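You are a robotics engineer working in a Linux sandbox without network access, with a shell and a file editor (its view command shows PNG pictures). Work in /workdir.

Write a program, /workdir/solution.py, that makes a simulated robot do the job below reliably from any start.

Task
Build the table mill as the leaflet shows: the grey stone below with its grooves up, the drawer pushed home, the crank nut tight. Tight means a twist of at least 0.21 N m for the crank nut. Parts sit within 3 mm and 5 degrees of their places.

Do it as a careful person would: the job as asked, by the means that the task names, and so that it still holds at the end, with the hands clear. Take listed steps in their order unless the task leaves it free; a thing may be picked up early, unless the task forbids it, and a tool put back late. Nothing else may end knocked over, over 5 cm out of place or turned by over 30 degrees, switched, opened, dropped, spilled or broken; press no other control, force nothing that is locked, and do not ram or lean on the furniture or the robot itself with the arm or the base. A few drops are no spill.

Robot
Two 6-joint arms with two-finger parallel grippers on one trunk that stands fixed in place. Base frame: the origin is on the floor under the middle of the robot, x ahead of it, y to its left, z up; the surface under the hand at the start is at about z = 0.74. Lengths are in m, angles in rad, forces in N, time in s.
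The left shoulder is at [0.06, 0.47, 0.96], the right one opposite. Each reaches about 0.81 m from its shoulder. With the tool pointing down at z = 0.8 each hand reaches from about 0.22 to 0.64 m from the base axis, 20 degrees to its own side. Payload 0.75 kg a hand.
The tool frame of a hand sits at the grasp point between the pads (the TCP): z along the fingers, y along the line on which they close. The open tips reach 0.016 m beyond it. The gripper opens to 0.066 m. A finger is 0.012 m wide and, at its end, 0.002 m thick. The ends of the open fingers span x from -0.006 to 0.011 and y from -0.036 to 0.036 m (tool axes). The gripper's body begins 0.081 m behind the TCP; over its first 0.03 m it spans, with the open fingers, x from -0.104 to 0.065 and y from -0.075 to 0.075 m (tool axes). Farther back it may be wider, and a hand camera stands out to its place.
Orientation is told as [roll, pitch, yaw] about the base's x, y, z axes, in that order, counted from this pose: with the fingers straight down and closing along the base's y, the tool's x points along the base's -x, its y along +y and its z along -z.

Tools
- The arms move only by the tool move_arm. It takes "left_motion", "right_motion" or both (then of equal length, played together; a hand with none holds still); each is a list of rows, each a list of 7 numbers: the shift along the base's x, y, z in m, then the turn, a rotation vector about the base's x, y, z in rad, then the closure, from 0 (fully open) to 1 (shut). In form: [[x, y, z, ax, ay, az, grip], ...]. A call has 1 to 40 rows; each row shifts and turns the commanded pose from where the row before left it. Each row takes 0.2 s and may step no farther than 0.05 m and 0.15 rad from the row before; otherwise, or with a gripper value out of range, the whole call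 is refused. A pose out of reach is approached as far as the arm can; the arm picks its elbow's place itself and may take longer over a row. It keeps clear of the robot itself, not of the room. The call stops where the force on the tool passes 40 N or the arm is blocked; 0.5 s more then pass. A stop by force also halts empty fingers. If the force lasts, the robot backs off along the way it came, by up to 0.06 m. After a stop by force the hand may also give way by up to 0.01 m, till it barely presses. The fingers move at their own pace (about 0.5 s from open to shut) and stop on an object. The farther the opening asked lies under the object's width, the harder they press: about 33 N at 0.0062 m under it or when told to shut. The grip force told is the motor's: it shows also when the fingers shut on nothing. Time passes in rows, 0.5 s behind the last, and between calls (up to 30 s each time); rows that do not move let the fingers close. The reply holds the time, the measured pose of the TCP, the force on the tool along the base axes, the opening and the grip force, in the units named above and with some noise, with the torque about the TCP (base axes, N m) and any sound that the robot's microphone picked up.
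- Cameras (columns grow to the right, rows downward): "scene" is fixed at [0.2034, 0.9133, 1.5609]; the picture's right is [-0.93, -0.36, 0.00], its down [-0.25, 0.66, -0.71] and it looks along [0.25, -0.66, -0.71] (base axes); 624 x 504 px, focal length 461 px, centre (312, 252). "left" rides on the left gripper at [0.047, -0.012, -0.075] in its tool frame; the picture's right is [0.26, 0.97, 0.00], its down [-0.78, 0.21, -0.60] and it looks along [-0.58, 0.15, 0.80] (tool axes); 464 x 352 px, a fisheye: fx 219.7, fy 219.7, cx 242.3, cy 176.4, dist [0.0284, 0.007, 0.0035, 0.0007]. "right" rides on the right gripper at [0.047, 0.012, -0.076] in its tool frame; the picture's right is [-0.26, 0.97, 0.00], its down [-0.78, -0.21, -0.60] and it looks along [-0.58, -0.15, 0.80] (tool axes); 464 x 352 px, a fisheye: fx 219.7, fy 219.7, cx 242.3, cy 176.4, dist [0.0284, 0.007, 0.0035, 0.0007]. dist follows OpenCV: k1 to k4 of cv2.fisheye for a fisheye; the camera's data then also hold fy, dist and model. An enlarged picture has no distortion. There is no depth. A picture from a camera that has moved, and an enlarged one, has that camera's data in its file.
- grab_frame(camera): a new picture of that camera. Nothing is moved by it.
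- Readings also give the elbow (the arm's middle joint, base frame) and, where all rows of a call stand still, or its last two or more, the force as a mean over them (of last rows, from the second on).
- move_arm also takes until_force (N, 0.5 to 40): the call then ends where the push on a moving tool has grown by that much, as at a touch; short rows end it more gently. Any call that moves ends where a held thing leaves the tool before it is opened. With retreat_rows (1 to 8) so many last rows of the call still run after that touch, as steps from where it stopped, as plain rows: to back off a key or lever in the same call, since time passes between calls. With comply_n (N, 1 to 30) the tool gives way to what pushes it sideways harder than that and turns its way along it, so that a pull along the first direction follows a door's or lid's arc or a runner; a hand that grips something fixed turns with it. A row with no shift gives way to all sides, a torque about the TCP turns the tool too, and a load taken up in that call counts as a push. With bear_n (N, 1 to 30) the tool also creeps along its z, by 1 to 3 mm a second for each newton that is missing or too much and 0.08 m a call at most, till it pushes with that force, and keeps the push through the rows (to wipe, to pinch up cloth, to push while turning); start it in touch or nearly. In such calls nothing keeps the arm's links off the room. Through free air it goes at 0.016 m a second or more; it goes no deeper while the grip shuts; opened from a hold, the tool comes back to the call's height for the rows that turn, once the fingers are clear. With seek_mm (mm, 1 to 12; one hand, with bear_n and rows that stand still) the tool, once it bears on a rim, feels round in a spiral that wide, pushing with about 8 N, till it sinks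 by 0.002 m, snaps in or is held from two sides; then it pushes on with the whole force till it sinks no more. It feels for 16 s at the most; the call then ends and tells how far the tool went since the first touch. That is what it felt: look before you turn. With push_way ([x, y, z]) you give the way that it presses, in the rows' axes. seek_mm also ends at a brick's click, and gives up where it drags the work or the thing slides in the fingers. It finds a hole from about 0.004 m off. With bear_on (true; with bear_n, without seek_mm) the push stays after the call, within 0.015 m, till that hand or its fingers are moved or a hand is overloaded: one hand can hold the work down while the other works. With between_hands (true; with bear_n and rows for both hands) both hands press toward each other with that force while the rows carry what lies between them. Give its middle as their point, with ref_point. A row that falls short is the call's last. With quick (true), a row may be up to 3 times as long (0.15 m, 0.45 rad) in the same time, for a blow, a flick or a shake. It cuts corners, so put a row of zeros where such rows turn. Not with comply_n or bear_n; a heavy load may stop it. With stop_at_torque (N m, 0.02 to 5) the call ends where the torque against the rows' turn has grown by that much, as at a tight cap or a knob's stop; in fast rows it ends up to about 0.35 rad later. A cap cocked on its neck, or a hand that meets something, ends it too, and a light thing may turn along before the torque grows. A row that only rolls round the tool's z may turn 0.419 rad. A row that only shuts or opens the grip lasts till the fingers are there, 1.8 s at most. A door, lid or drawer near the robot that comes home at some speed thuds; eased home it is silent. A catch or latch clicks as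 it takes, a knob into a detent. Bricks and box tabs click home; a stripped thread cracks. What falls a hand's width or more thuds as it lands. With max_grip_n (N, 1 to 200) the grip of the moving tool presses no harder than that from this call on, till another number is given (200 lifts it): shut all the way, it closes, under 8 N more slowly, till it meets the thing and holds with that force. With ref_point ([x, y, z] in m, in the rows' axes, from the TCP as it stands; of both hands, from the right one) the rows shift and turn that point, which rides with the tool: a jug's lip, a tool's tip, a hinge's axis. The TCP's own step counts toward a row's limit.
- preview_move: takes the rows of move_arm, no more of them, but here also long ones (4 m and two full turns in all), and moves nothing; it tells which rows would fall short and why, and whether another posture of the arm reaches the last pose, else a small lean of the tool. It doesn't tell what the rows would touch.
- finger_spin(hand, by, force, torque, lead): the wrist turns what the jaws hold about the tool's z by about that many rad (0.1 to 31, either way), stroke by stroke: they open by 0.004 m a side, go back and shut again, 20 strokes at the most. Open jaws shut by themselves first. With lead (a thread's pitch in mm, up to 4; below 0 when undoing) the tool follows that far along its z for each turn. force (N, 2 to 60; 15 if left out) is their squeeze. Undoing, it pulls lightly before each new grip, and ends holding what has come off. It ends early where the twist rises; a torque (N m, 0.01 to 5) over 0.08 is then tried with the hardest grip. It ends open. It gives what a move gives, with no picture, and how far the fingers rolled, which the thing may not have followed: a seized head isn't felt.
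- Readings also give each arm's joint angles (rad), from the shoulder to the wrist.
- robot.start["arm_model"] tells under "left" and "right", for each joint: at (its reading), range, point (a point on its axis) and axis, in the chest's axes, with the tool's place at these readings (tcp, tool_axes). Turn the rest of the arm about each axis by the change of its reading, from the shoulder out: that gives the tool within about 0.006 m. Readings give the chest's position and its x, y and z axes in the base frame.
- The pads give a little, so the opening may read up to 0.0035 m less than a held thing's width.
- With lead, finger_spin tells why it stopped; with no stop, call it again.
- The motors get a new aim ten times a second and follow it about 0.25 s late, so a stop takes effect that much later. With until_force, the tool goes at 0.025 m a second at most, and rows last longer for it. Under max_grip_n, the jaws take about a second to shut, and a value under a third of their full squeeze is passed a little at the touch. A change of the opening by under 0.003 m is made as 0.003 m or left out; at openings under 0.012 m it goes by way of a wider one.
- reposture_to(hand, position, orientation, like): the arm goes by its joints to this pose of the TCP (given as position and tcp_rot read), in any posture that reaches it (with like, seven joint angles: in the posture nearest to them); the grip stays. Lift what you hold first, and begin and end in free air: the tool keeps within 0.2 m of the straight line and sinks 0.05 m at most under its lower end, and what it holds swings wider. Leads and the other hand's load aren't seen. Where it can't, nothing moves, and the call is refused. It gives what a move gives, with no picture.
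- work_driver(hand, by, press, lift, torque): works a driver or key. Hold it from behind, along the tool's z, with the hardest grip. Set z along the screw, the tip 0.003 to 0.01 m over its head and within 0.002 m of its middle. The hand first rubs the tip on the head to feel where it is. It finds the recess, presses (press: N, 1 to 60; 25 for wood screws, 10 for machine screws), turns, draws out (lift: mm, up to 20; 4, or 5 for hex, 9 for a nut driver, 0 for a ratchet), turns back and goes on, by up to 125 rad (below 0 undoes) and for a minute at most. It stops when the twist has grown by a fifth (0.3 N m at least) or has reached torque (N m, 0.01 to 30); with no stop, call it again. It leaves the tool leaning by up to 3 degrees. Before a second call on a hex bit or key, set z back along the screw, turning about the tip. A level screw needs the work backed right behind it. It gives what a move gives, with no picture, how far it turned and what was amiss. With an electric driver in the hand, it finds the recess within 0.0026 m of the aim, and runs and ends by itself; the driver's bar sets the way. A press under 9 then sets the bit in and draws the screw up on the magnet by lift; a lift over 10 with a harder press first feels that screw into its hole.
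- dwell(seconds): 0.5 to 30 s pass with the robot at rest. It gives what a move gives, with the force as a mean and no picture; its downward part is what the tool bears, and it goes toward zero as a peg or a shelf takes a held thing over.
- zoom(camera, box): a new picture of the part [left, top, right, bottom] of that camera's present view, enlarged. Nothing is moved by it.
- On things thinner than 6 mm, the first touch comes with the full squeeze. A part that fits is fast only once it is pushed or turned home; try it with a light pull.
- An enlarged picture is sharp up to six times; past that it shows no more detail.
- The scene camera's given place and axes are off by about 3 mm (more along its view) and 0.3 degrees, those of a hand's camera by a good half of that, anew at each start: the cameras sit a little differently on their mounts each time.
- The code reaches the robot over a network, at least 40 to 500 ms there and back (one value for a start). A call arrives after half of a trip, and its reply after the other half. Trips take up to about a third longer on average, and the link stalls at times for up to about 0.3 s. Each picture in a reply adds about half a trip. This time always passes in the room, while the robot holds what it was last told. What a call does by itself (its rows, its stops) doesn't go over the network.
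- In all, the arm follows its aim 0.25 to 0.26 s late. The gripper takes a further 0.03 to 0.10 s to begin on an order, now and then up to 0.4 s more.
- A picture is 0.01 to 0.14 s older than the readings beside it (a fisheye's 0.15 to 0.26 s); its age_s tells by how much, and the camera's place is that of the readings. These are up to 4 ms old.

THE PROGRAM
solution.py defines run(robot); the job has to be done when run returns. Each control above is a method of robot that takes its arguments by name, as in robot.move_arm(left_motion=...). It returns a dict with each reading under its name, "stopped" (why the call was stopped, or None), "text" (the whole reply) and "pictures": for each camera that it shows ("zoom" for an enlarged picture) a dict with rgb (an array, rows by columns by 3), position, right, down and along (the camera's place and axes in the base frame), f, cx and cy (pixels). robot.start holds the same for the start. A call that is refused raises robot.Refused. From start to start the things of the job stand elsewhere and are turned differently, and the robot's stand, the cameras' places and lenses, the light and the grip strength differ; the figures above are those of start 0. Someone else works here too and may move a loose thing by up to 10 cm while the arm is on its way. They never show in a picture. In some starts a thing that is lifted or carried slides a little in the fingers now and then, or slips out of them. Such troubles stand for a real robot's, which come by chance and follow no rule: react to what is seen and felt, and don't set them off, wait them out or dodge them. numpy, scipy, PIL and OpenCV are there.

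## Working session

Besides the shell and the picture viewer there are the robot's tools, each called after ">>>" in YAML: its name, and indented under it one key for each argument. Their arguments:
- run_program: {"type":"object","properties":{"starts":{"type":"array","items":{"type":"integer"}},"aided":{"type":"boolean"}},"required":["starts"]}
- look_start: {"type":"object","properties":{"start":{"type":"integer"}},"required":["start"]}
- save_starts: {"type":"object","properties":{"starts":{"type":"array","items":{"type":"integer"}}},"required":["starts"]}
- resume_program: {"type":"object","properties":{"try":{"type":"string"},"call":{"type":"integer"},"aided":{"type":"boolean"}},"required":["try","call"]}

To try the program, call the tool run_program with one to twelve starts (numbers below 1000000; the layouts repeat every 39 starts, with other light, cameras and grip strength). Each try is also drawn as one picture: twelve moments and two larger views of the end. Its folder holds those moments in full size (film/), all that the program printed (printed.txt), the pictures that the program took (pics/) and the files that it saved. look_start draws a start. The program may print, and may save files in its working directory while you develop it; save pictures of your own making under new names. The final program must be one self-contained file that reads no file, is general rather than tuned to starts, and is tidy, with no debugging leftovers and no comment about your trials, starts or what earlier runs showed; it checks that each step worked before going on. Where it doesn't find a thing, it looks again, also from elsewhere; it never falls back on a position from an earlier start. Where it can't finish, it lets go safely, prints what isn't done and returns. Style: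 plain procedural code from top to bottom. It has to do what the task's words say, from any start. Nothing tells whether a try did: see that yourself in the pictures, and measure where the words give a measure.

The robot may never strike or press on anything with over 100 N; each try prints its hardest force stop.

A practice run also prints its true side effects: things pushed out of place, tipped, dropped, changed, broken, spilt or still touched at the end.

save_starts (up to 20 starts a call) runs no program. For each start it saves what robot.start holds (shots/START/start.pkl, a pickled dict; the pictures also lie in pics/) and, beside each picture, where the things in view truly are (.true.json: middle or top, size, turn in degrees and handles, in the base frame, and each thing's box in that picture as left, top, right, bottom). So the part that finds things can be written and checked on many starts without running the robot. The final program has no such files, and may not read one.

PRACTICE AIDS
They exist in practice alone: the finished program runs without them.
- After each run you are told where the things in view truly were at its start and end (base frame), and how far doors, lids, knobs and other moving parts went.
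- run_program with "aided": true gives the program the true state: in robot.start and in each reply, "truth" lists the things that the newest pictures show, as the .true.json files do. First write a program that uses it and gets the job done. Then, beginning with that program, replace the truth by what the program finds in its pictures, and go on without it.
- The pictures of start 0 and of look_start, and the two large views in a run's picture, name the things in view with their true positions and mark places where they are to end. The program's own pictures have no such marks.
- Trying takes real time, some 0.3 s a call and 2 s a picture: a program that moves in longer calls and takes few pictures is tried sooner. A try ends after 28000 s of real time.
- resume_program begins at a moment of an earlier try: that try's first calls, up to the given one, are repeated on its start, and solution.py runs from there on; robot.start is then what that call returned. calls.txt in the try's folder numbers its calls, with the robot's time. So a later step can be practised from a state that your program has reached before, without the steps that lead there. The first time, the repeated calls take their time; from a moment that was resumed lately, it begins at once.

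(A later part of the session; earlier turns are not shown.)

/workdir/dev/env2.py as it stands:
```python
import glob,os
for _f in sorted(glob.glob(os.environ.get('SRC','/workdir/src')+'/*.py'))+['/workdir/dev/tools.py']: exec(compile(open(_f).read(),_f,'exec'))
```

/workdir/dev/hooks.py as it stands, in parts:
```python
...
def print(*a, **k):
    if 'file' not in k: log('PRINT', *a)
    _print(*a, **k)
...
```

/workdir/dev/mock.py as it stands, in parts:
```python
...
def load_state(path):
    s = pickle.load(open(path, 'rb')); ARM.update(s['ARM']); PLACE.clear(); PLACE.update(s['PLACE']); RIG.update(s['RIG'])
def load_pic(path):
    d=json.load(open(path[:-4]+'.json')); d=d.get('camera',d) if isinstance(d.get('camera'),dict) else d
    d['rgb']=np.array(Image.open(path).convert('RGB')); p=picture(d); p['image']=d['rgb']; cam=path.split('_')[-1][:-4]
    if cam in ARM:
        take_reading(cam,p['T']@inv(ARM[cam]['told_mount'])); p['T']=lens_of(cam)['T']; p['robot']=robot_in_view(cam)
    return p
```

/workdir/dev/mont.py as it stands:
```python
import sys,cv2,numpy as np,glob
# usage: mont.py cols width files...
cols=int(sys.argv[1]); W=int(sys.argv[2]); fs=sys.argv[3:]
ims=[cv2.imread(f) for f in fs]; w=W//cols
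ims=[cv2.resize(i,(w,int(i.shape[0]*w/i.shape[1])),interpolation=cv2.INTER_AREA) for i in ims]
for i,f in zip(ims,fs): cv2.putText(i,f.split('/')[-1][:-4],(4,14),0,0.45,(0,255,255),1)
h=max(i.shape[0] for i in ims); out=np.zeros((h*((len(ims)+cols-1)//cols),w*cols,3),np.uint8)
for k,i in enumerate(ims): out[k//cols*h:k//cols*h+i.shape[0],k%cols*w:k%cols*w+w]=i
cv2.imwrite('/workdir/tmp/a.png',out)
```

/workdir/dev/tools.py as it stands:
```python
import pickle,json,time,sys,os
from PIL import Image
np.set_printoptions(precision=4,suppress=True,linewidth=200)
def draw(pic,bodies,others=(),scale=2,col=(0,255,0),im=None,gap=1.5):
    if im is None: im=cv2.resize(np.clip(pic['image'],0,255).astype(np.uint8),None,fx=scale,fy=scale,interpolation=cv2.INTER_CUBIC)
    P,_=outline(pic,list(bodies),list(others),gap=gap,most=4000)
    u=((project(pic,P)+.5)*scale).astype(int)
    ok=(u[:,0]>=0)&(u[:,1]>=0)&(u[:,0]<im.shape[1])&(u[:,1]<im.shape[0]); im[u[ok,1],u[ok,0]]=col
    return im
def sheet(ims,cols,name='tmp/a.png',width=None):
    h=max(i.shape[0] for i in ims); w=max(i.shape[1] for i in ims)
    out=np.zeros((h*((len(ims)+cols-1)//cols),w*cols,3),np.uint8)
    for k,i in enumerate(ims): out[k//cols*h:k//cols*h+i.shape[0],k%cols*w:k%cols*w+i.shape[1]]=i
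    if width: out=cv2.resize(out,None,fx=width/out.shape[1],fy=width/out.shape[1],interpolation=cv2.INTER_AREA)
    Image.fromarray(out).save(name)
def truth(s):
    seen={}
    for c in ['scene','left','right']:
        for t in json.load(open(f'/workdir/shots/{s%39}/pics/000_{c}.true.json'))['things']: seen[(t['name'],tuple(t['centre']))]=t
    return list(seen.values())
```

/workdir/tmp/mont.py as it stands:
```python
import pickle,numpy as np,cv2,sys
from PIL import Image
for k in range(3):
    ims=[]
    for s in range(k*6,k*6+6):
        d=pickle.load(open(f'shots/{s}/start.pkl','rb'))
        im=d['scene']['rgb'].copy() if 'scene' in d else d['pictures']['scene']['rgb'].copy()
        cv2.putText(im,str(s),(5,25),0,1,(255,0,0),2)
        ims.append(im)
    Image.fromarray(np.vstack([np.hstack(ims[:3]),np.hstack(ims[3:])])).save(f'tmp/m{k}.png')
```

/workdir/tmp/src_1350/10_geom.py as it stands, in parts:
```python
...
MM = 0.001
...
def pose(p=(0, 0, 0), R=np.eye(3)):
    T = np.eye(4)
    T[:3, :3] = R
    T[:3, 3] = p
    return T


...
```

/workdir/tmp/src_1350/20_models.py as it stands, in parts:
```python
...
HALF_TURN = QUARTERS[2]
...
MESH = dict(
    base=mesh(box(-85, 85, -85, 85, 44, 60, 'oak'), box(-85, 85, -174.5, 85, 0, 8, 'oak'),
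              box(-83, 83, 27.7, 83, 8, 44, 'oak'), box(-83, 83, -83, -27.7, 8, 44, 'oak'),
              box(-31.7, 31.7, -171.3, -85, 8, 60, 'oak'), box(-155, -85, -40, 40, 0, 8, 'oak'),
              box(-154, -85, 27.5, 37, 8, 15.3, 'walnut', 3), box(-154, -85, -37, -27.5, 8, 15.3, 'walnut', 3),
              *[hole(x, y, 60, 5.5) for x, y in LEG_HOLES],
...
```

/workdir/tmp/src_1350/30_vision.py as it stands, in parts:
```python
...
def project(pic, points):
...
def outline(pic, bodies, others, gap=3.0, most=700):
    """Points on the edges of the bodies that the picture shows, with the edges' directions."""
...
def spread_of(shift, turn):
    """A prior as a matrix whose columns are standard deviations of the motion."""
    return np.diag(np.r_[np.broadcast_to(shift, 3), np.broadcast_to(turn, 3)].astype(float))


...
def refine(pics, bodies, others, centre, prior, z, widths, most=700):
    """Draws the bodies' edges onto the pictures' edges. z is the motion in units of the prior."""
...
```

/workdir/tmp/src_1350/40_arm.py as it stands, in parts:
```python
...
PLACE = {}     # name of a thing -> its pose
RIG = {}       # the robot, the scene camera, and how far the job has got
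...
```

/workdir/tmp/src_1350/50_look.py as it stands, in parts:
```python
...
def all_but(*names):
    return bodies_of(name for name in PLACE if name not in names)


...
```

```bash
cd /workdir && cat src/50_look.py src/55_find.py
```

```text
# ---------------------------------------------------------------- looking

FIXTURES = ('base', 'mat', 'rack', 'block')


def kind(name):
    return name.rstrip('1234')


def bodies_of(names):
    return [(MESH[kind(name)], PLACE[name]) for name in names]


def all_but(*names):
    return bodies_of(name for name in PLACE if name not in names)


def holder(name):
    return next((hand for hand, arm in ARM.items() if arm['held'] == name), None)


def forget(name):
    RIG['lost'][name] = PLACE.pop(name)


def middle(name):
    return apply(PLACE[name], MESH[kind(name)]['centre'])


def robot_in_view(camera):
    """The robot's bodies that can hide something from that camera."""
    found = [(PEDESTAL, pose(arm['shoulder'])) for arm in ARM.values()]
    for hand, arm in ARM.items():
        found += hand_bodies(tool_pose(hand), arm['width'], False) if hand == camera else arm_bodies(hand)
    return found


def lens_of(camera):
    """A stand-in for the picture that the camera would take now."""
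    if camera == 'scene':
        return RIG['scene']
    return dict(ARM[camera]['lens'], T=tool_pose(camera) @ ARM[camera]['mount'])


def snap(camera, target=None, radius=0.0):
    """A new picture, enlarged round the target if one is given. None if the target is out of view."""
    if target is None:
        pic = picture(RIG['robot'].grab_frame(camera=camera)['pictures'][camera])
    else:
        lens = lens_of(camera)
        size = np.array(lens['valid'].shape[::-1])
        if not in_view(lens, target):
            return None
        u = project(lens, target)
        half = np.maximum(radius / norm(target - lens['T'][:3, 3]) * lens['f'] * size / size[1], size / 12)
        frame = np.r_[np.maximum(u - half, 0), np.minimum(u + half, size)]
        pic = picture(RIG['robot'].zoom(camera=camera, box=frame.tolist())['pictures']['zoom'])
    if camera != 'scene':
        take_reading(camera, pic['T'] @ inv(ARM[camera]['told_mount']))
    pic.update(T=lens_of(camera)['T'], camera=camera, robot=robot_in_view(camera))
    return pic


def calibrate(pic, unsure=()):
    """Finds from the things at rest where a hand's camera truly was, and so the errors of its arm."""
    hand, arm = pic['camera'], ARM[pic['camera']]
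    unsure = [name for name in PLACE if name in unsure or holder(name)]
    T = tool_pose(hand)
    at = T[:3, 3]
    J = np.c_[jacobian(hand, arm['q'] + arm['error'][:6], at - arm['error'][6:9]), np.eye(6, 3),
              np.r_[T[:3, :3], np.zeros((3, 3))], np.eye(6)]
    C = J @ arm['doubt'] @ J.T
    prior = np.linalg.cholesky(C)
    fit = align([pic], all_but(*unsure), bodies_of(unsure), at, prior, enough=0.42)
    if fit['score'] < 0.25 or fit['support'] < 20:
        return False
    gain, info = arm['doubt'] @ J.T, fit['info'] / 3
    arm['error'] = arm['error'] - gain @ np.linalg.solve(C, prior @ fit['z'])
    arm['doubt'] = arm['doubt'] - gain @ np.linalg.solve(np.eye(6) + info @ C, info) @ gain.T
    arm['doubt'] = (arm['doubt'] + arm['doubt'].T) / 2
    carry_along(hand)
    pic.update(T=lens_of(hand)['T'], robot=robot_in_view(hand))
    return True


def calibrate_mount(hand, shots):
    """Finds from the fingertips how the camera sits on the hand. shots: pairs of picture and opening."""
    mount = ARM[hand]['mount']
    for width in sorted({round(w, 3) for _, w in shots}, reverse=True):
        pics = [dict(pic, T=mount, robot=[]) for pic, w in shots if round(w, 3) == width]
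        tips = hand_bodies(np.eye(4), width)[0:4:2]
        fit = align(pics, tips, [], mount[:3, 3], spread_of(1.8 * MM, 0.003))
        if fit['score'] > 0.3:
            mount = inv(fit['motion']) @ mount
    ARM[hand]['mount'] = mount


def share_seen(camera, name):
    """How much of the thing nothing hides from that camera."""
    lens = lens_of(camera)
    points = apply(PLACE[name], dots(MESH[kind(name)], 6 * MM))
    covered = hidden(lens['T'][:3, 3], points, all_but(name) + robot_in_view(camera))
    return np.mean(~covered & in_view(lens, points))


def views(name, hand, cameras=()):
    """Pictures of a thing from the hand at work, if any, and, enlarged, from those other cameras that see it."""
    pics = []
    if hand:
        pics.append(snap(hand))
        calibrate(pics[0], [name])
    for camera in cameras:
        if share_seen(camera, name) > 0.15:
            pic = snap(camera, middle(name), MESH[kind(name)]['radius'] + 0.045)
            if pic and (camera == 'scene' or calibrate(pic, [name])):
                pics.append(pic)
    return pics


def check_base():
    """Sees how far the base, with what is on it, has slid. Returns whether it was made out."""
    names = ['base'] + RIG['mounted']
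    pic = snap('scene', apply(PLACE['base'], [-0.02, -0.03, 0.05]), 0.16)
    for widen in (1, 4, 12):
        fit = align([pic], bodies_of(names), all_but(*names), PLACE['base'][:3, 3],
                    widen * spread_of([3 * MM, 3 * MM, 0], [0, 0, 0.015]), enough=0.5)
        if fit['score'] > 0.45 and fit['count'] > 150:
            PLACE.update({name: fit['motion'] @ PLACE[name] for name in names})
            return True
    return False


def fitted(name, T, pics, prior, centre, enough):
    """The thing's best pose near T, and how well the pictures bear it out."""
    fit = align(pics, [(MESH[kind(name)], T)], all_but(name), centre, prior, enough)
    return fit['score'] * min(fit['count'] / 30, 1), fit['motion'] @ T


def facing(name, T, pics):
    """The pose T; for a loose drawer, which looks alike from both ends, turned round if its knob is seen so."""
    def knob_seen(X):
        fit = refine(pics, [(MESH['knob'], X)], all_but('drawer') + [(MESH['drawer'], X)], X[:3, 3],
                     spread_of(0.3 * MM, 0), np.zeros(6), (1.2,))
        return fit['support'] - 0.25 * fit['count']

    turned = T @ pose([13.6 * MM, 0, 0], HALF_TURN)
    return turned if name == 'drawer' and not holder(name) and knob_seen(turned) > knob_seen(T) + 2 else T


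def measure(name, pics, prior, centre=None, enough=0.66, motions=()):
    """Fits a thing to the pictures, and notes its new pose if it agrees with them. Where it agrees poorly, the fit
    is tried again farther afield, also after each of the motions."""
    centre = middle(name) if centre is None else centre
    score, T = fitted(name, PLACE[name], pics, prior, centre, enough)
    if score < 0.5:
        far = max((fitted(name, motion @ PLACE[name], pics, 4 * prior, centre, 1) for motion in (np.eye(4), *motions)),
                  key=lambda f: f[0])
        if far[0] > max(score + 0.06, 0.45):
            score, T = far
    if score < 0.36:
        return False
    PLACE[name] = facing(name, T, pics) if len(pics) > 1 else T
    if holder(name):
        ARM[holder(name)]['in_hand'] = inv(tool_pose(holder(name))) @ T
    return True


def confirm(name, hand, cameras, prior):
    """Measures a thing that ought to be there; if those cameras don't make it out, with the others alone."""
    if not (measure(name, views(name, hand, cameras), prior)
            or measure(name, views(name, None, [OTHER[hand], 'scene']), prior)):
        if not holder(name):
            forget(name)
        raise Setback(f'the {kind(name)} is not where it should be')


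# ---------------------------------------------------------------- finding things

TILE = 0.135    # half the side of a square of the table that is searched in one picture


def grid(centre, span, spacing):
    steps = np.arange(-span, span + spacing / 2, spacing)
    x, y = np.meshgrid(centre[0] + steps, centre[1] + steps)
    return np.c_[x.ravel(), y.ravel(), np.full(x.size, MAT_TOP)]


def beyond_mat(points):
    """The level way from the mat to each point."""
    m, T = MESH['mat'], PLACE['mat']
    local = apply(inv(T), points) - m['centre']
    return (local - np.clip(local, -m['half'], m['half'])) * [1, 1, 0] @ T[:3, :3].T


def rests(name):
    """The orientations in which a thing can lie on a level top, the upright one first."""
    m = MESH[kind(name)]
    planes = ConvexHull(m['V']).equations
    feet = m['mass_centre'] - planes[:, :3] * (planes @ np.r_[m['mass_centre'], 1])[:, None]
    steady = (feet @ planes[:, :3].T + planes[:, 3]).max(1) < 1e-6
    downs = [-UP]
    for down in planes[steady, :3]:
        if (twins(name)[:, :3, :3] @ down @ np.transpose(downs)).max() < np.cos(15 * DEG):
            downs.append(down)
    return [turn_between(unit(down + [1e-6, 0, 0]), -UP) for down in downs]


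def laid(m, R, spots):
    """Poses of a thing that lies over the spots: on the mat, on the table, or tipped over the mat's edge."""
    V = (m['V'] - m['mass_centre']) @ R.T
    height = -V[:, 2].min()
    out = beyond_mat(spots)
    foot = norm(out)[:, None] + unit(out) @ V[V[:, 2] < 3 * MM - height].T
    off = norm(out) > 0
    tipped = off & (foot.min(1) < 0)
    angle = tipped * np.arcsin((MAT_TOP - TABLE_TOP) / np.maximum(foot.max(1), 0.02))
    tip = Rotation.from_rotvec(np.cross(UP, unit(out)) * angle[:, None]).as_matrix()
    T = np.tile(np.eye(4), (len(spots), 1, 1))
    T[:, :3, :3] = tip @ R
    T[:, :3, 3] = spots - out + (tip @ (out + height * UP - R @ m['mass_centre'])[..., None])[..., 0]
    T[off & ~tipped, 2, 3] -= MAT_TOP - TABLE_TOP
    return T


def mill_heights(spots, reach):
    """How high over the mat the mill is, at most, within that reach of each spot."""
    points = np.concatenate([apply(T, dots(m, 8 * MM)) for m, T in bodies_of(['base'] + RIG['mounted'])])
    near = cKDTree(points[:, :2]).query_ball_point(spots[:, :2], reach)
    return np.array([points[i, 2].max(initial=MAT_TOP) for i in near]) - MAT_TOP


def votes(pic, bodies, poses, spacing):
    """How well the picture's edges agree with the bodies (in their own frame) at each of some alike poses."""
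    T = poses[len(poses) // 2]
    points, along = outline(dict(pic, robot=[], valid=np.ones((1, 1))), [(m, T @ X) for m, X in bodies], [], 1, 70)
    normals = linearise(pic, points, along, T[:3, 3])[1]
    points = poses[:, :3, :3] @ apply(inv(T), points).T + poses[:, :3, 3:]
    width = 0.6 * spacing * pic['f'] / norm(T[:3, 3] - pic['T'][:3, 3])
    spread = 2 if width < 2.5 else 3 if width < 4 else 5
    return edge_votes(pic, project(pic, points.transpose(0, 2, 1)), normals, spread)


def guesses(name, pic, area, orientations):
    """The likeliest poses of a thing in a square of the table, given by its middle and half its side."""
    m = MESH[kind(name)]
    spacing = np.clip(m['radius'] / 8, 3 * MM, 7 * MM)
    spots = grid(*area, spacing)
    spots = spots[(norm(beyond_mat(spots)) < 0.12) & (norm(spots[:, :1] - 0.46) < 0.27)]
    found = []
    for R in orientations if len(spots) else []:
        fold = FOLD[kind(name)] if abs(R[2, 2]) > 0.99 else 1
        turns = 1 if fold == ROUND else int(2 * np.pi / fold * m['radius'] / (1.4 * spacing)) + 1
        heights = mill_heights(spots, max(0.4 * np.ptp(m['V'] @ R[:2].T, axis=0).min(), 6 * MM))
        for yaw in np.arange(turns) * 2 * np.pi / fold / turns:
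            poses = shifted(laid(m, rot_z(yaw) @ R, spots), heights[:, None] * UP)
            score = votes(pic, [(m, np.eye(4))], poses, spacing)
            for _ in range(4):
                best = score.argmax()
                found.append((score[best], poses[best]))
                score[norm(spots - spots[best]) < 0.5 * m['radius']] = -1
    return found


def lying_prior(name, T, shift=3 * MM):
    """How far a thing that lies near T may be from it."""
    m = MESH[kind(name)]
    V = apply(T, m['V'])
    uneven = norm(beyond_mat(V)).max() > 0.4 * m['radius'] or lean(T) > 0.2 and V[:, 2].min() > MAT_TOP + 5 * MM
    tilt, height = (0.12, 3 * MM) if uneven else (0.04, 1.5 * MM) if lean(T) > 0.2 else (0.01, 1 * MM)
    yaw = 0 if FOLD[kind(name)] == ROUND and lean(T) < 0.1 else shift / m['radius']
    return spread_of([shift, shift, height], [tilt, tilt, yaw])


def shows(pic, point):
    eye = pic['T'][:3, 3]
    sharp = norm(point - eye) < 0.0018 * pic['f']
    return in_view(pic, point) and sharp and not hidden(eye, point[None], pic['robot'])[0]


def judged(name, T, pics):
    """A guess drawn onto the edges of pictures from up to four places: its merit, its pose and the thing's name."""
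    m, used = MESH[kind(name)], []
    centre = apply(T, m['centre'])
    for pic in sorted(pics, key=lambda p: norm(p['T'][:3, 3] - centre) / p['f']):
        if len(used) < 4 and all(norm((pic['T'] - p['T'])[:3, 3]) > 0.05 for p in used) and shows(pic, centre):
            used.append(pic)
    fit = refine(used, [(m, T)], all_but(name), centre, lying_prior(name, T), np.zeros(6), (4, 2.5, 1.5, 1), 200)
    merit = fit['score'] * fit['count'] / (fit['count'] + 20) - 0.1 * (len(used) < 2)
    return merit, facing(name, fit['motion'] @ T, used), name


def finds(name, pics, upright):
    """The best fits of a thing anywhere in the pictures' areas, and where it was last seen."""
    orientations = rests(name)[:1] if upright else rests(name)[1:]
    found = [g for pic in pics for area in pic['areas'] for g in guesses(name, pic, area, orientations)]
    m, kept = MESH[kind(name)], []
    for _, T in sorted(found, key=lambda g: -g[0]):
        alike = sum(norm(apply(T, m['centre']) - apply(K, m['centre'])) < 0.6 * m['radius'] for K in kept)
        if len(kept) < 12 and alike < 3 and not clashes(name, T):
            kept.append(T)
    if name in RIG['lost']:
        kept.append(RIG['lost'][name])
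    return [judged(name, T, pics) for T in kept]


def clashes(name, T):
    """Whether the thing, at T, would stand where something else is known to be."""
    m = MESH[kind(name)]
    points = apply(T, dots(m, 5 * MM))
    for other, X in all_but(name, 'mat'):
        if norm(apply(X, other['centre']) - apply(T, m['centre'])) < other['radius'] + m['radius']:
            local = apply(inv(X), points)
            inside = local[(np.abs(local - other['centre']) < other['half'] - 4 * MM).all(1)]
            if len(inside) and np.sum(tree(other).query(inside)[0] < 9 * MM) > 0.3 * len(points):
                return True
    return False


def accept(found, least=0.4):
    """Takes the best fits that don't get in each other's way."""
    for score, T, name in sorted(found, key=lambda f: -f[0]):
        if score > least and name not in PLACE and not clashes(name, T):
            PLACE[name] = T


def unexplained(pic):
    """The picture without the edges of the things whose places are known."""
    known = np.zeros_like(pic['valid'])
    known[nearest_pixels(pic, project(pic, outline(pic, all_but(), [], 1.5, 8000)[0]))] = 1
    return dict(pic, gain=pic['gain'] * (1 - cv2.dilate(known, np.ones((3, 3)))), maps={})


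def missing():
    return [name for name in STEPS if name not in PLACE]


def find_in(pics, upright=True):
    """Looks for the missing parts, upright or fallen, in the pictures. Returns the doubtful finds too."""
    fresh = [unexplained(pic) for pic in pics if missing()]
    found = [f for name in missing() for f in finds(name, fresh, upright)]
    accept(found)
    return found


def locate(pic, bodies, centre, yaws):
    """The best level pose near centre for the bodies, of which the first is the base, and its score."""
    spots = grid(centre, 0.3, 8 * MM)
    fits = []
    for yaw in yaws:
        poses = shifted(np.tile(pose(R=rot_z(yaw)), (len(spots), 1, 1)), spots)
        score = votes(pic, bodies, poses, 10 * MM) + votes(pic, bodies[:1], poses, 10 * MM)
        for T in poses[np.argsort(-score)[:2]]:
            fit = refine([pic], [(m, T @ X) for m, X in bodies], [], T[:3, 3],
                         spread_of([0.01, 0.01, 0.002], [0.004, 0.004, 0.02]), np.zeros(6), (4, 2, 1))
            fits.append((fit['score'], fit['motion'] @ T))
    return max(fits, key=lambda f: f[0])


def levelled(T):
    return pose([*T[:2, 3], MAT_TOP], rot_z(heading(T[:3, 0])))


def find_kit():
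    """Finds the base with its mat and stands, and sets the scene camera right by them."""
    kit = dict(base=np.eye(4), mat=np.eye(4), rack=pose([-0.175, -0.395, 0]), block=pose([-0.175, 0.365, 0]))
    score, T = locate(snap('scene'), [(MESH[name], X) for name, X in kit.items()], [0.55, 0.05],
                      np.arange(-9, 10, 1.5) * DEG)
    if score < 0.25:
        raise Setback('the base is not to be seen')
    PLACE.update({name: levelled(T) @ X for name, X in kit.items()})
    RIG['scene']['T'] = levelled(T) @ inv(T) @ RIG['scene']['T']


def find_base():
    """Finds the base again, however far it has slid."""
    if not check_base():
        names = ['base'] + RIG['mounted']
        score, T = locate(snap('scene'), [(m, inv(PLACE['base']) @ X) for m, X in bodies_of(names)],
                          PLACE['base'][:3, 3], np.arange(-60, 61, 3) * DEG)
        if score > 0.4:
            motion = levelled(T) @ inv(PLACE['base'])
            PLACE.update({name: motion @ PLACE[name] for name in names})
            check_base()


def tile_centres():
    """The middles of squares that cover the mat and the table round it."""
    return [apply(PLACE['mat'], [x, y, 0]) for x in (-0.165, 0.105) for y in (-0.445, -0.175, 0.095, 0.365)]


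def scene_tiles():
    pics = [(snap('scene', centre + 0.02 * UP, TILE + 0.075), centre) for centre in tile_centres()]
    if RIG['mounted']:
        pics.append((snap('scene', PLACE['base'][:3, 3] + 0.11 * UP, TILE + 0.09), PLACE['base'][:3, 3]))
    return [dict(pic, areas=[(centre, TILE)]) for pic, centre in pics if pic]


def with_areas(pic):
    """A hand's picture, with the squares of the table that it shows."""
    centres = np.concatenate([grid(centre, TILE / 2, TILE) for centre in tile_centres()])
    return dict(pic, areas=[(centre, TILE / 2) for centre in centres if shows(pic, centre)])


def calibrate_scene(pics):
    fit = refine(pics, bodies_of(FIXTURES), all_but(*FIXTURES), PLACE['base'][:3, 3], spread_of(0.003, 0.005),
                 np.zeros(6), (3, 2, 1, 1))
    RIG['scene']['T'] = inv(fit['motion']) @ RIG['scene']['T']
    for pic in pics:
        pic['T'] = RIG['scene']['T']
```

```bash
cd /workdir && python3 dev/mont.py 3 1500 runs/046_start45/dbg/0072_drawer_*.jpg runs/046_start45/dbg/0109_drawer_*.jpg
```

```text
(no output)
```

View /workdir/tmp/a.png

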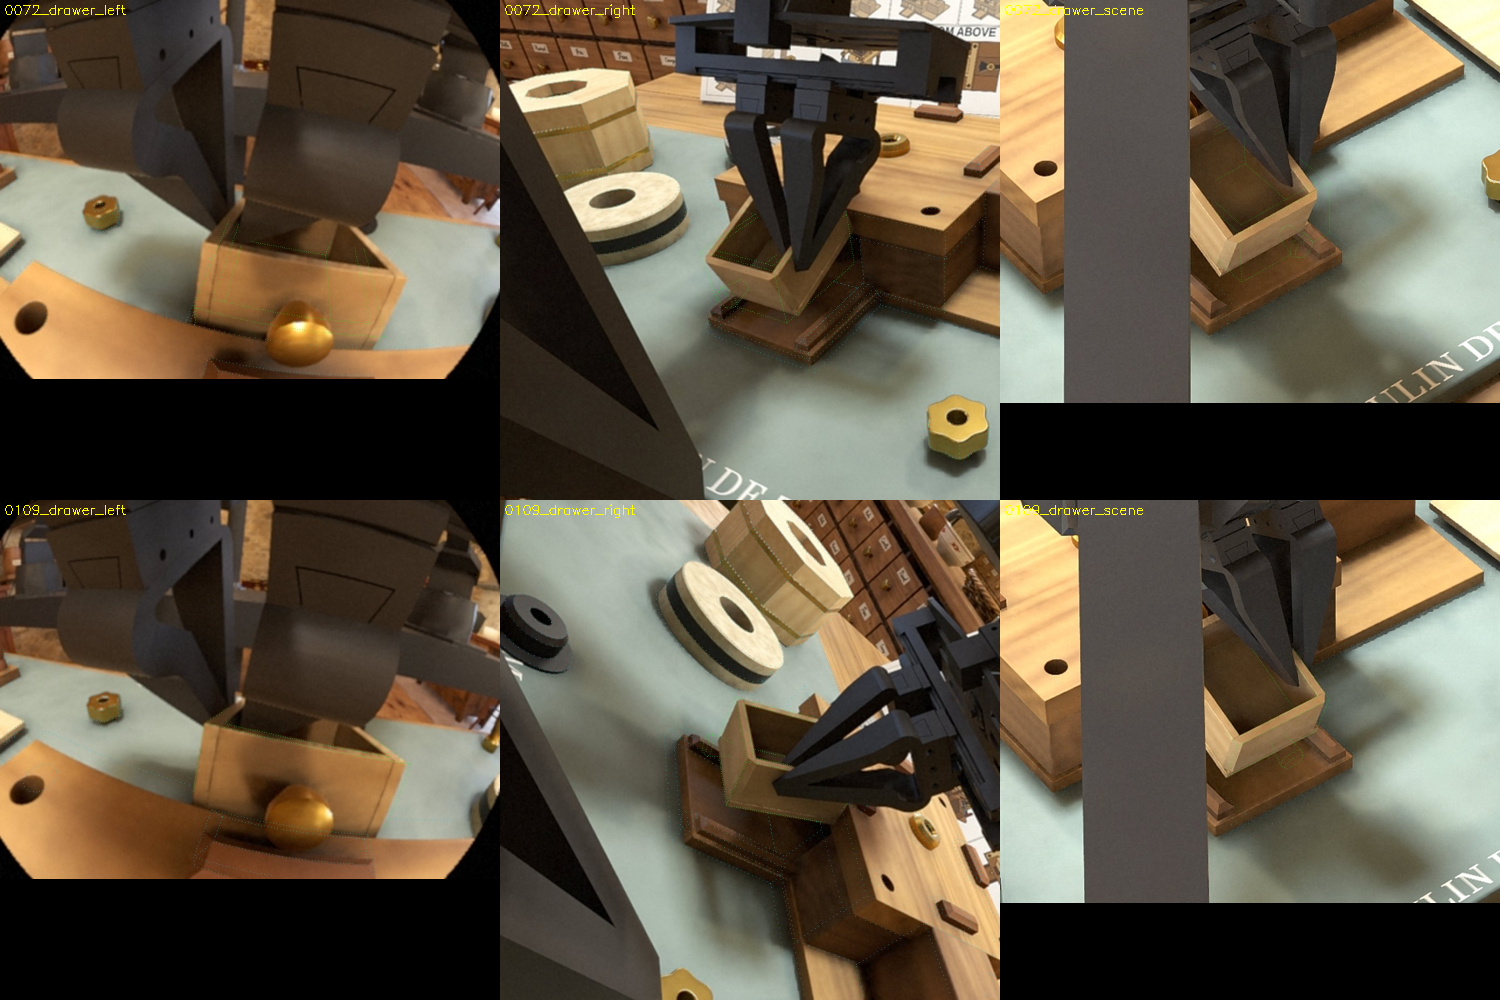

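```bash
cd /workdir && cat dev/mock.py | head -80; cat dev/pics.py
```

```text
exec(open('/workdir/dev/env2.py').read())
NAME={'flour drawer':'drawer','bed stone':'bed','mill spindle':'spindle','iron rynd':'rynd','runner stone':'runner','stone case':'case','brass damsel':'damsel','turned leg':'leg','hopper frame':'frame','mill hopper':'hopper','hopper lid':'lid','crank handle':'crank','crank nut':'nut'}
YAW0={'drawer':90,'frame':90}
class Fake: pass
def load_start(s):
    r=Fake(); r.start=pickle.load(open(f'/workdir/shots/{s}/start.pkl','rb')); PLACE.clear(); connect(r); return r
def true_places(s):
    ts=truth(s); sp=[t for t in ts if t['name']=='mill spindle'][0]['centre']; off=np.r_[sp[0]-.35,sp[1]-.52,0]
    B=pose(np.array([.525,.155,.752])+off)
    out=dict(base=B,mat=B,rack=B@pose([-.175,-.395,0]),block=B@pose([-.175,.365,0]))
    keep=dict(PLACE); PLACE.update(out)
    for k in range(4): out[f'leg{k+1}']=out['rack']@pose([0,.075-.05*k,0])
    for t in ts:
        n=NAME[t['name']]
        if n=='leg': continue
        m=MESH[n]; R=rot_z((t['yaw']+YAW0.get(n,0))*DEG)
        if t['tilt']>45: R=R@min(rests(n),key=lambda R:abs(np.degrees(np.arccos(R[2,2]))-t['tilt']))
        c=np.r_[t['centre'][:2],.752]+R@(m['mass_centre']-m['centre'])*[1,1,0]
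        out[n]=laid(m,R,c[None])[0] if t['tilt'] else pose(np.r_[t['centre'][:2],.752]-R@(m['centre']*[1,1,0]),R)
    PLACE.clear(); PLACE.update(keep)
    return out
def load_state(path):
    s = pickle.load(open(path, 'rb')); ARM.update(s['ARM']); PLACE.clear(); PLACE.update(s['PLACE']); RIG.update(s['RIG'])
def load_pic(path):
    d=json.load(open(path[:-4]+'.json')); d=d.get('camera',d) if isinstance(d.get('camera'),dict) else d
    d['rgb']=np.array(Image.open(path).convert('RGB')); p=picture(d); p['image']=d['rgb']; cam=path.split('_')[-1][:-4]
    if cam in ARM:
        take_reading(cam,p['T']@inv(ARM[cam]['told_mount'])); p['T']=lens_of(cam)['T']; p['robot']=robot_in_view(cam)
    return p
import sys,os,re
# usage: pics.py rundir call... -> picture files of these calls (or the next picture call)
d=sys.argv[1]
calls=[l.split() for l in open(d+'/calls.txt') if l[0].isdigit()]
pc=[int(c[0]) for c in calls if c[-1] in('grab_frame','zoom')]
fs=sorted((f for f in os.listdir(d+'/pics') if f.endswith('.png') and int(f.split('_')[0])>0),key=lambda f:int(f.split('_')[0]))
off=len(fs)-len(pc)
for a in sys.argv[2:]:
    k=next(i for i,c in enumerate(pc) if c>=int(a)); print(d+'/pics/'+fs[k+off],end=' ')
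```

```bash
cd /workdir && cat src/30_vision.py
```

```text
# ---------------------------------------------------------------- pictures and rays

def picture(data):
    """A picture with its camera's pose and its colour gradients."""
    R = np.array([data['right'], data['down'], data['along']], float).T
    image = cv2.GaussianBlur(data['rgb'].astype(np.float32), (0, 0), 0.8)
    light = cv2.GaussianBlur(image.mean(2), (0, 0), 3)
    valid = np.ones(light.shape, np.uint8)
    dist = data['dist'] if data.get('model') == 'fisheye' else None
    if dist is not None:
        v, u = np.indices(light.shape)
        valid = (np.hypot(u - data['cx'], v - data['cy']) < 1.08 * data['f']).astype(np.uint8)
    valid = cv2.erode(valid, np.ones((7, 7)), borderType=cv2.BORDER_CONSTANT, borderValue=0)
    return dict(T=pose(data['position'], Rotation.from_matrix(R).as_matrix()), f=data['f'], dist=dist, maps={},
                c=np.array([data['cx'], data['cy']]) - 0.5, valid=valid, gain=1 / (light + 30), robot=[],
                gx=cv2.Sobel(image, -1, 1, 0) / 8, gy=cv2.Sobel(image, -1, 0, 1) / 8)


def project(pic, points):
    X = (points - pic['T'][:3, 3]) @ pic['T'][:3, :3]
    if pic['dist'] is None:
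        return X[..., :2] / np.maximum(X[..., 2:], 1e-4) * pic['f'] + pic['c']
    r = np.maximum(np.hypot(X[..., 0], X[..., 1]), 1e-9)
    a = np.arctan2(r, X[..., 2])
    a = a * np.polyval(np.r_[pic['dist'][::-1], 1], a * a)
    return X[..., :2] * (a / r * pic['f'])[..., None] + pic['c']


def nearest_pixels(pic, u):
    h, w = pic['valid'].shape
    return np.clip(u[..., 1] + 0.5, 0, h - 1).astype(int), np.clip(u[..., 0] + 0.5, 0, w - 1).astype(int)


def in_view(pic, points):
    return pic['valid'][nearest_pixels(pic, project(pic, points))] > 0


def hidden(eye, points, bodies, slack=0.5 * MM):
    """Which points lie behind one of the bodies, (mesh, pose) pairs, as seen from eye."""
    out = np.zeros(len(points), bool)
    rays = points - eye
    length = norm(rays)
    rays = rays / length[:, None]
    for m, T in bodies:
        to = apply(T, m['centre']) - eye
        along = np.clip(rays @ to, 0, length)
        near = np.nonzero(~out & (norm(rays * along[:, None] - to) < m['radius']))[0]
        if len(near):
            corners = (apply(T, m['V']) - eye)[m['F']]
            a, b, c = corners.transpose(1, 0, 2)
            walls = np.array([np.cross(b, c), np.cross(c, a), np.cross(a, b)])
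            volume = (walls[0] * a).sum(1)
            front = volume < -1e-14
            walls = (walls[:, front] / volume[front, None]).astype(np.float32)
            ends = (rays[near] * (length[near, None] - slack)).astype(np.float32)
            u, v, w = ends @ walls[0].T, ends @ walls[1].T, ends @ walls[2].T
            out[near] = ((u >= 0) & (v >= 0) & (w >= 0) & (u + v + w > 1)).any(1)
    return out


def outline(pic, bodies, others, gap=3.0, most=700):
    """Points on the edges of the bodies that the picture shows, with the edges' directions."""
    eye = pic['T'][:3, 3]
    starts, ends = [], []
    for m, T in bodies:
        front = ((apply(inv(T), eye) - m['V'][m['F'][:, 0]]) * m['N']).sum(1)[m['sides']] > 0
        E = m['E'][(m['drawn'] & front.any(1)) | (front[:, 0] != front[:, 1])]
        starts.append(apply(T, m['V'][E[:, 0]]))
        ends.append(apply(T, m['V'][E[:, 1]]))
    a, b = np.concatenate(starts), np.concatenate(ends)
    total = np.r_[0, np.cumsum(norm(unit(a - eye) - unit(b - eye)) * pic['f'] + 1e-9)]
    at = np.arange(0.5, total[-1], max(gap, total[-1] / (5 * most)))
    k = np.searchsorted(total, at) - 1
    points = a[k] + (b - a)[k] * ((at - total[k]) / (total[k + 1] - total[k]))[:, None]
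    seen = np.nonzero(in_view(pic, points))[0]
    seen = seen[~hidden(eye, points[seen], pic['robot'] + others + bodies)]
    if len(seen) > most:
        seen = seen[np.linspace(0, len(seen) - 1, most).astype(int)]
    return points[seen], unit(b - a)[k[seen]]


def linearise(pic, points, along, centre):
    """Pixels, edge normals, and the pixels' change under a small motion about centre."""
    u = project(pic, points)
    J = np.stack([(project(pic, points + e * 1e-5) - u) / 1e-5 for e in np.eye(3)], -1)
    t = unit((J @ along[:, :, None])[..., 0])
    return u, np.c_[-t[:, 1], t[:, 0]], np.concatenate([J, np.cross((points - centre)[:, None], J)], -1)


def edge_peaks(pic, u, n, reach):
    """Offsets and strengths of the picture's edges along the normals."""
    s = np.arange(-reach - 1, reach + 2)
    at = (u[:, None] + s[:, None] * n[:, None]).astype(np.float32)
    gx, gy = [cv2.remap(pic[k], at, None, cv2.INTER_CUBIC, borderMode=cv2.BORDER_REPLICATE) for k in ('gx', 'gy')]
    nx, ny = n[:, 0, None, None], n[:, 1, None, None]
    across, along = norm(gx * nx + gy * ny), norm(gy * nx - gx * ny)
    left, mid, right = across[:, :-2], across[:, 1:-1], across[:, 2:]
    peak = (mid > left) & (mid >= right)
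    offset = s[1:-1] + np.where(peak, 0.5 * (left - right) / np.minimum(left - 2 * mid + right, -1e-6), 0)
    g = np.maximum(mid - 1.5 * along[:, 1:-1], 0) * (pic['gain'] * pic['valid'])[nearest_pixels(pic, at[:, 1:-1])]
    return offset, peak * g * g / (g * g + 0.045 ** 2)


def edge_maps(pic, spread):
    """For eight edge directions, how near each pixel is to such an edge (in hundredths)."""
    if spread not in pic['maps']:
        maps = []
        size = 2 * int(2 * spread) + 1
        for a in np.arange(8) * np.pi / 8:
            c, s = np.cos(a), np.sin(a)
            across, along = norm(pic['gx'] * c + pic['gy'] * s), norm(pic['gy'] * c - pic['gx'] * s)
            g = np.maximum(across - 1.2 * along, 0) * pic['gain'] * pic['valid']
            g = (g * g / (g * g + 0.05 ** 2)).astype(np.float32)
            wide = cv2.dilate(g, cv2.getStructuringElement(cv2.MORPH_ELLIPSE, (size // 2 | 1, size // 2 | 1)))
            wide = cv2.GaussianBlur(wide, (0, 0), spread / 2)
            near = (wide - 0.6 * cv2.GaussianBlur(wide, (0, 0), 3 * spread + 3)) * pic['valid']
            maps.append(np.round(100 * near).astype(np.int8))
        pic['maps'][spread] = np.array(maps)
    return pic['maps'][spread]


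def edge_votes(pic, u, n, spread):
    """The mean of the edge maps over pixels u (..., points, 2) for edges with normals n."""
    k = np.round(np.arctan2(n[:, 1], n[:, 0]) / (np.pi / 8)).astype(int) % 8
    return edge_maps(pic, spread)[(k, *nearest_pixels(pic, u))].mean(-1) / 100


# ---------------------------------------------------------------- fitting models to pictures

def spread_of(shift, turn):
    """A prior as a matrix whose columns are standard deviations of the motion."""
    return np.diag(np.r_[np.broadcast_to(shift, 3), np.broadcast_to(turn, 3)].astype(float))


def rough_guesses(pic, bodies, others, centre, prior, count):
    """The likeliest motions of the bodies within the prior, by random search on the edge maps."""
    points, along = outline(pic, bodies, others, most=260)
    if len(points) < 12:
        return []
    u, n, J = linearise(pic, points, along, centre)
    J = (J @ prior).astype(np.float32)
    size, axes = np.linalg.eigh(np.einsum('nij,nik->jk', J, J) / len(u))
    size = np.sqrt(np.maximum(size, 1e-9))
    if size.max() < 1.5:
        return []
    rng = np.random.default_rng(0)
    z = rng.normal(size=(2500, prior.shape[1])) * 1.2
    for spread in (5, 3, 3, 2, 2):
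        at = u + (z.astype(np.float32) @ J.reshape(-1, J.shape[2]).T).reshape(len(z), -1, 2)
        z = z[np.argsort(0.002 * (z * z).sum(1) - edge_votes(pic, at, n, spread))]
        best = []
        far = np.ones(len(z), bool)
        while far.any() and len(best) < 16:
            best.append(z[far.argmax()])
            far &= norm((z - best[-1]) @ axes * size) > spread
        best = np.array(best)
        noise = rng.normal(size=(70, *best.shape)) * np.minimum(0.4 * spread / size, 0.7) @ axes.T
        z = np.r_[best, (best + noise).reshape(-1, best.shape[1])]
    return list(best[:count])


def refine(pics, bodies, others, centre, prior, z, widths, most=700):
    """Draws the bodies' edges onto the pictures' edges. z is the motion in units of the prior."""
    fit = dict(motion=np.eye(4), score=0.0, count=0, support=0.0, info=np.zeros((6, 6)), z=z)
    for width in widths:
        motion = twist(prior @ z, centre)
        moved = [(m, motion @ T) for m, T in bodies]
        rows, offsets, strengths = [], [], []
        for pic in pics:
            points, along = outline(pic, moved, others, most=most)
            if len(points):
                u, n, J = linearise(pic, points, along, apply(motion, centre))
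                offset, strength = edge_peaks(pic, u, n, int(2.5 * width + 2))
                rows.append((n[:, None] @ J)[:, 0])
                offsets.append(offset)
                strengths.append(strength)
        if sum(map(len, rows)) < 8:
            return fit
        J, offset, strength = np.concatenate(rows), np.concatenate(offsets), np.concatenate(strengths)
        A = J @ prior
        step = np.zeros(len(z))
        for sigma in np.geomspace(width, max(0.6 * width, 0.6), 6):
            w = strength * np.exp(-0.5 * ((offset - (A @ step)[:, None]) / sigma) ** 2)
            total = w.sum(1)
            target = (w * offset).sum(1) / (total + 1e-9)
            weight = total / (total + 0.25) / (4 * sigma * sigma)
            H = A.T @ (A * weight[:, None]) + np.eye(len(z))
            step = np.linalg.solve(H, A.T @ (weight * target) - z)
        z = z + step
        match = (strength * np.exp(-0.5 * (offset - (A @ step)[:, None]) ** 2)).max(1)
        fit = dict(motion=twist(prior @ z, centre), score=match.mean(), count=len(J), support=match.sum(),
                   info=J.T @ (J * weight[:, None]), z=z)
    return fit


def merit(fit):
    return fit['score'] * fit['count'] / (fit['count'] + 15) - 0.002 * fit['z'] @ fit['z']


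def align(pics, bodies, others, centre, prior, enough=1.0):
    """The common motion of the bodies that makes them agree best with the pictures.
    The search goes farther afield unless the nearest fit scores enough."""
    fits = [refine(pics, bodies, others, centre, prior, np.zeros(prior.shape[1]), widths, 300)
            for widths in ((4, 2, 1.2), (1.5, 1.2))]
    if max(fit['score'] for fit in fits) < enough:
        for pic in pics:
            fits += [refine(pics, bodies, others, centre, prior, z, (2.5, 1.2), 300)
                     for z in rough_guesses(pic, bodies, others, centre, prior, 4 - len(pics) // 2)]
    return refine(pics, bodies, others, centre, prior, max(fits, key=merit)['z'], (1.5, 1.0))
```

```bash
cd /workdir && export OMP_NUM_THREADS=1 OPENBLAS_NUM_THREADS=1 && cat dev/env2.py | head -40; python3 dev/pics.py runs/046_start45 40 41 45 55 56; echo; python3 dev/mont.py 3 1500 $(python3 dev/pics.py runs/046_start45 40 41 45 55 56 59)
```

```text
import glob,os
for _f in sorted(glob.glob(os.environ.get('SRC','/workdir/src')+'/*.py'))+['/workdir/dev/tools.py']: exec(compile(open(_f).read(),_f,'exec'))
runs/046_start45/pics/055_left.png runs/046_start45/pics/056_zoom.png runs/046_start45/pics/060_left.png runs/046_start45/pics/072_left.png runs/046_start45/pics/073_zoom.png 
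```

View /workdir/tmp/a.png

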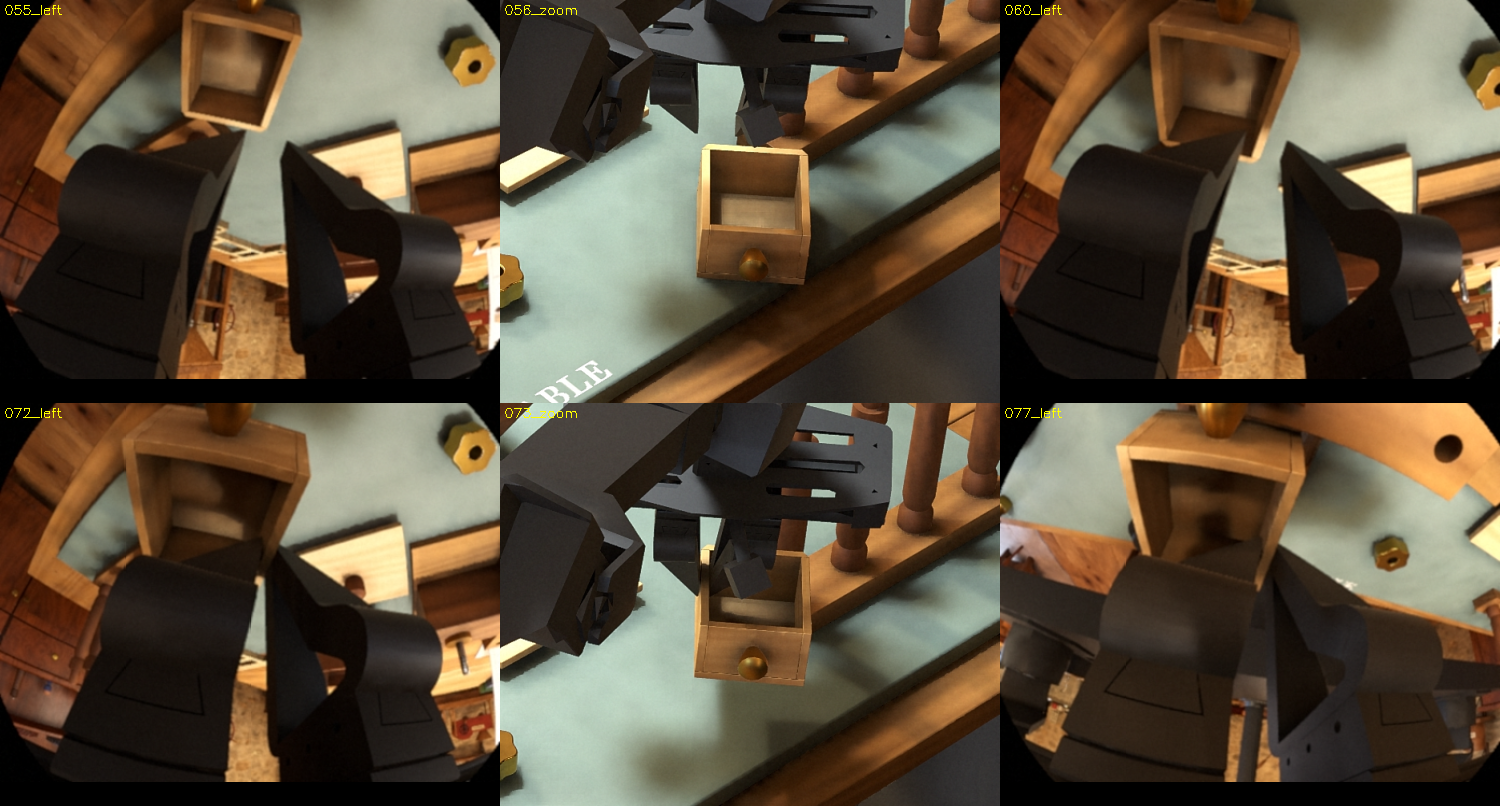

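```bash
cd /workdir && export OMP_NUM_THREADS=1 OPENBLAS_NUM_THREADS=1 && cat dev/tools.py | head -50; cat > tmp/k1.py <<'EOF'
exec(open('/workdir/dev/mock.py').read())
import subprocess
def picfile(run, call): return subprocess.check_output(['python3','dev/pics.py',run,str(call)]).decode().split()[0]
run='runs/046_start45'
load_state(run+'/dbg/state_38.pkl')
T=PLACE['drawer']; turned=T@pose([13.6*MM,0,0],HALF_TURN)
p=load_pic(picfile(run,41)); p['T']=RIG['scene']['T']; p['robot']=[]
for X in (T,turned):
    fit = refine([p], [(MESH['knob'], X)], all_but('drawer') + [(MESH['drawer'], X)], X[:3, 3], spread_of(0.3 * MM, 0), np.zeros(6), (1.2,))
    print(fit['support'],fit['count'],fit['score'])
im=cv2.resize(p['image'],None,fx=4,fy=4,interpolation=cv2.INTER_CUBIC)
u=((project(p,outline(p,[(MESH['drawer'],turned)],[],1,3000)[0])+.5)*4).astype(int)
im[u[:,1],u[:,0]]=(0,255,0)
c=u.mean(0).astype(int)
cv2.imwrite('tmp/a.png',im[c[1]-400:c[1]+400,c[0]-400:c[0]+400,::-1])
EOF
python3 tmp/k1.py
```

```text
import pickle,json,time,sys,os
from PIL import Image
np.set_printoptions(precision=4,suppress=True,linewidth=200)
def draw(pic,bodies,others=(),scale=2,col=(0,255,0),im=None,gap=1.5):
    if im is None: im=cv2.resize(np.clip(pic['image'],0,255).astype(np.uint8),None,fx=scale,fy=scale,interpolation=cv2.INTER_CUBIC)
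    P,_=outline(pic,list(bodies),list(others),gap=gap,most=4000)
    u=((project(pic,P)+.5)*scale).astype(int)
    ok=(u[:,0]>=0)&(u[:,1]>=0)&(u[:,0]<im.shape[1])&(u[:,1]<im.shape[0]); im[u[ok,1],u[ok,0]]=col
    return im
def sheet(ims,cols,name='tmp/a.png',width=None):
    h=max(i.shape[0] for i in ims); w=max(i.shape[1] for i in ims)
    out=np.zeros((h*((len(ims)+cols-1)//cols),w*cols,3),np.uint8)
    for k,i in enumerate(ims): out[k//cols*h:k//cols*h+i.shape[0],k%cols*w:k%cols*w+i.shape[1]]=i
    if width: out=cv2.resize(out,None,fx=width/out.shape[1],fy=width/out.shape[1],interpolation=cv2.INTER_AREA)
    Image.fromarray(out).save(name)
def truth(s):
    seen={}
    for c in ['scene','left','right']:
        for t in json.load(open(f'/workdir/shots/{s%39}/pics/000_{c}.true.json'))['things']: seen[(t['name'],tuple(t['centre']))]=t
    return list(seen.values())
3.108376818009962 9 0.3453752020011069
8.701961620480837 66 0.13184790334061874
```

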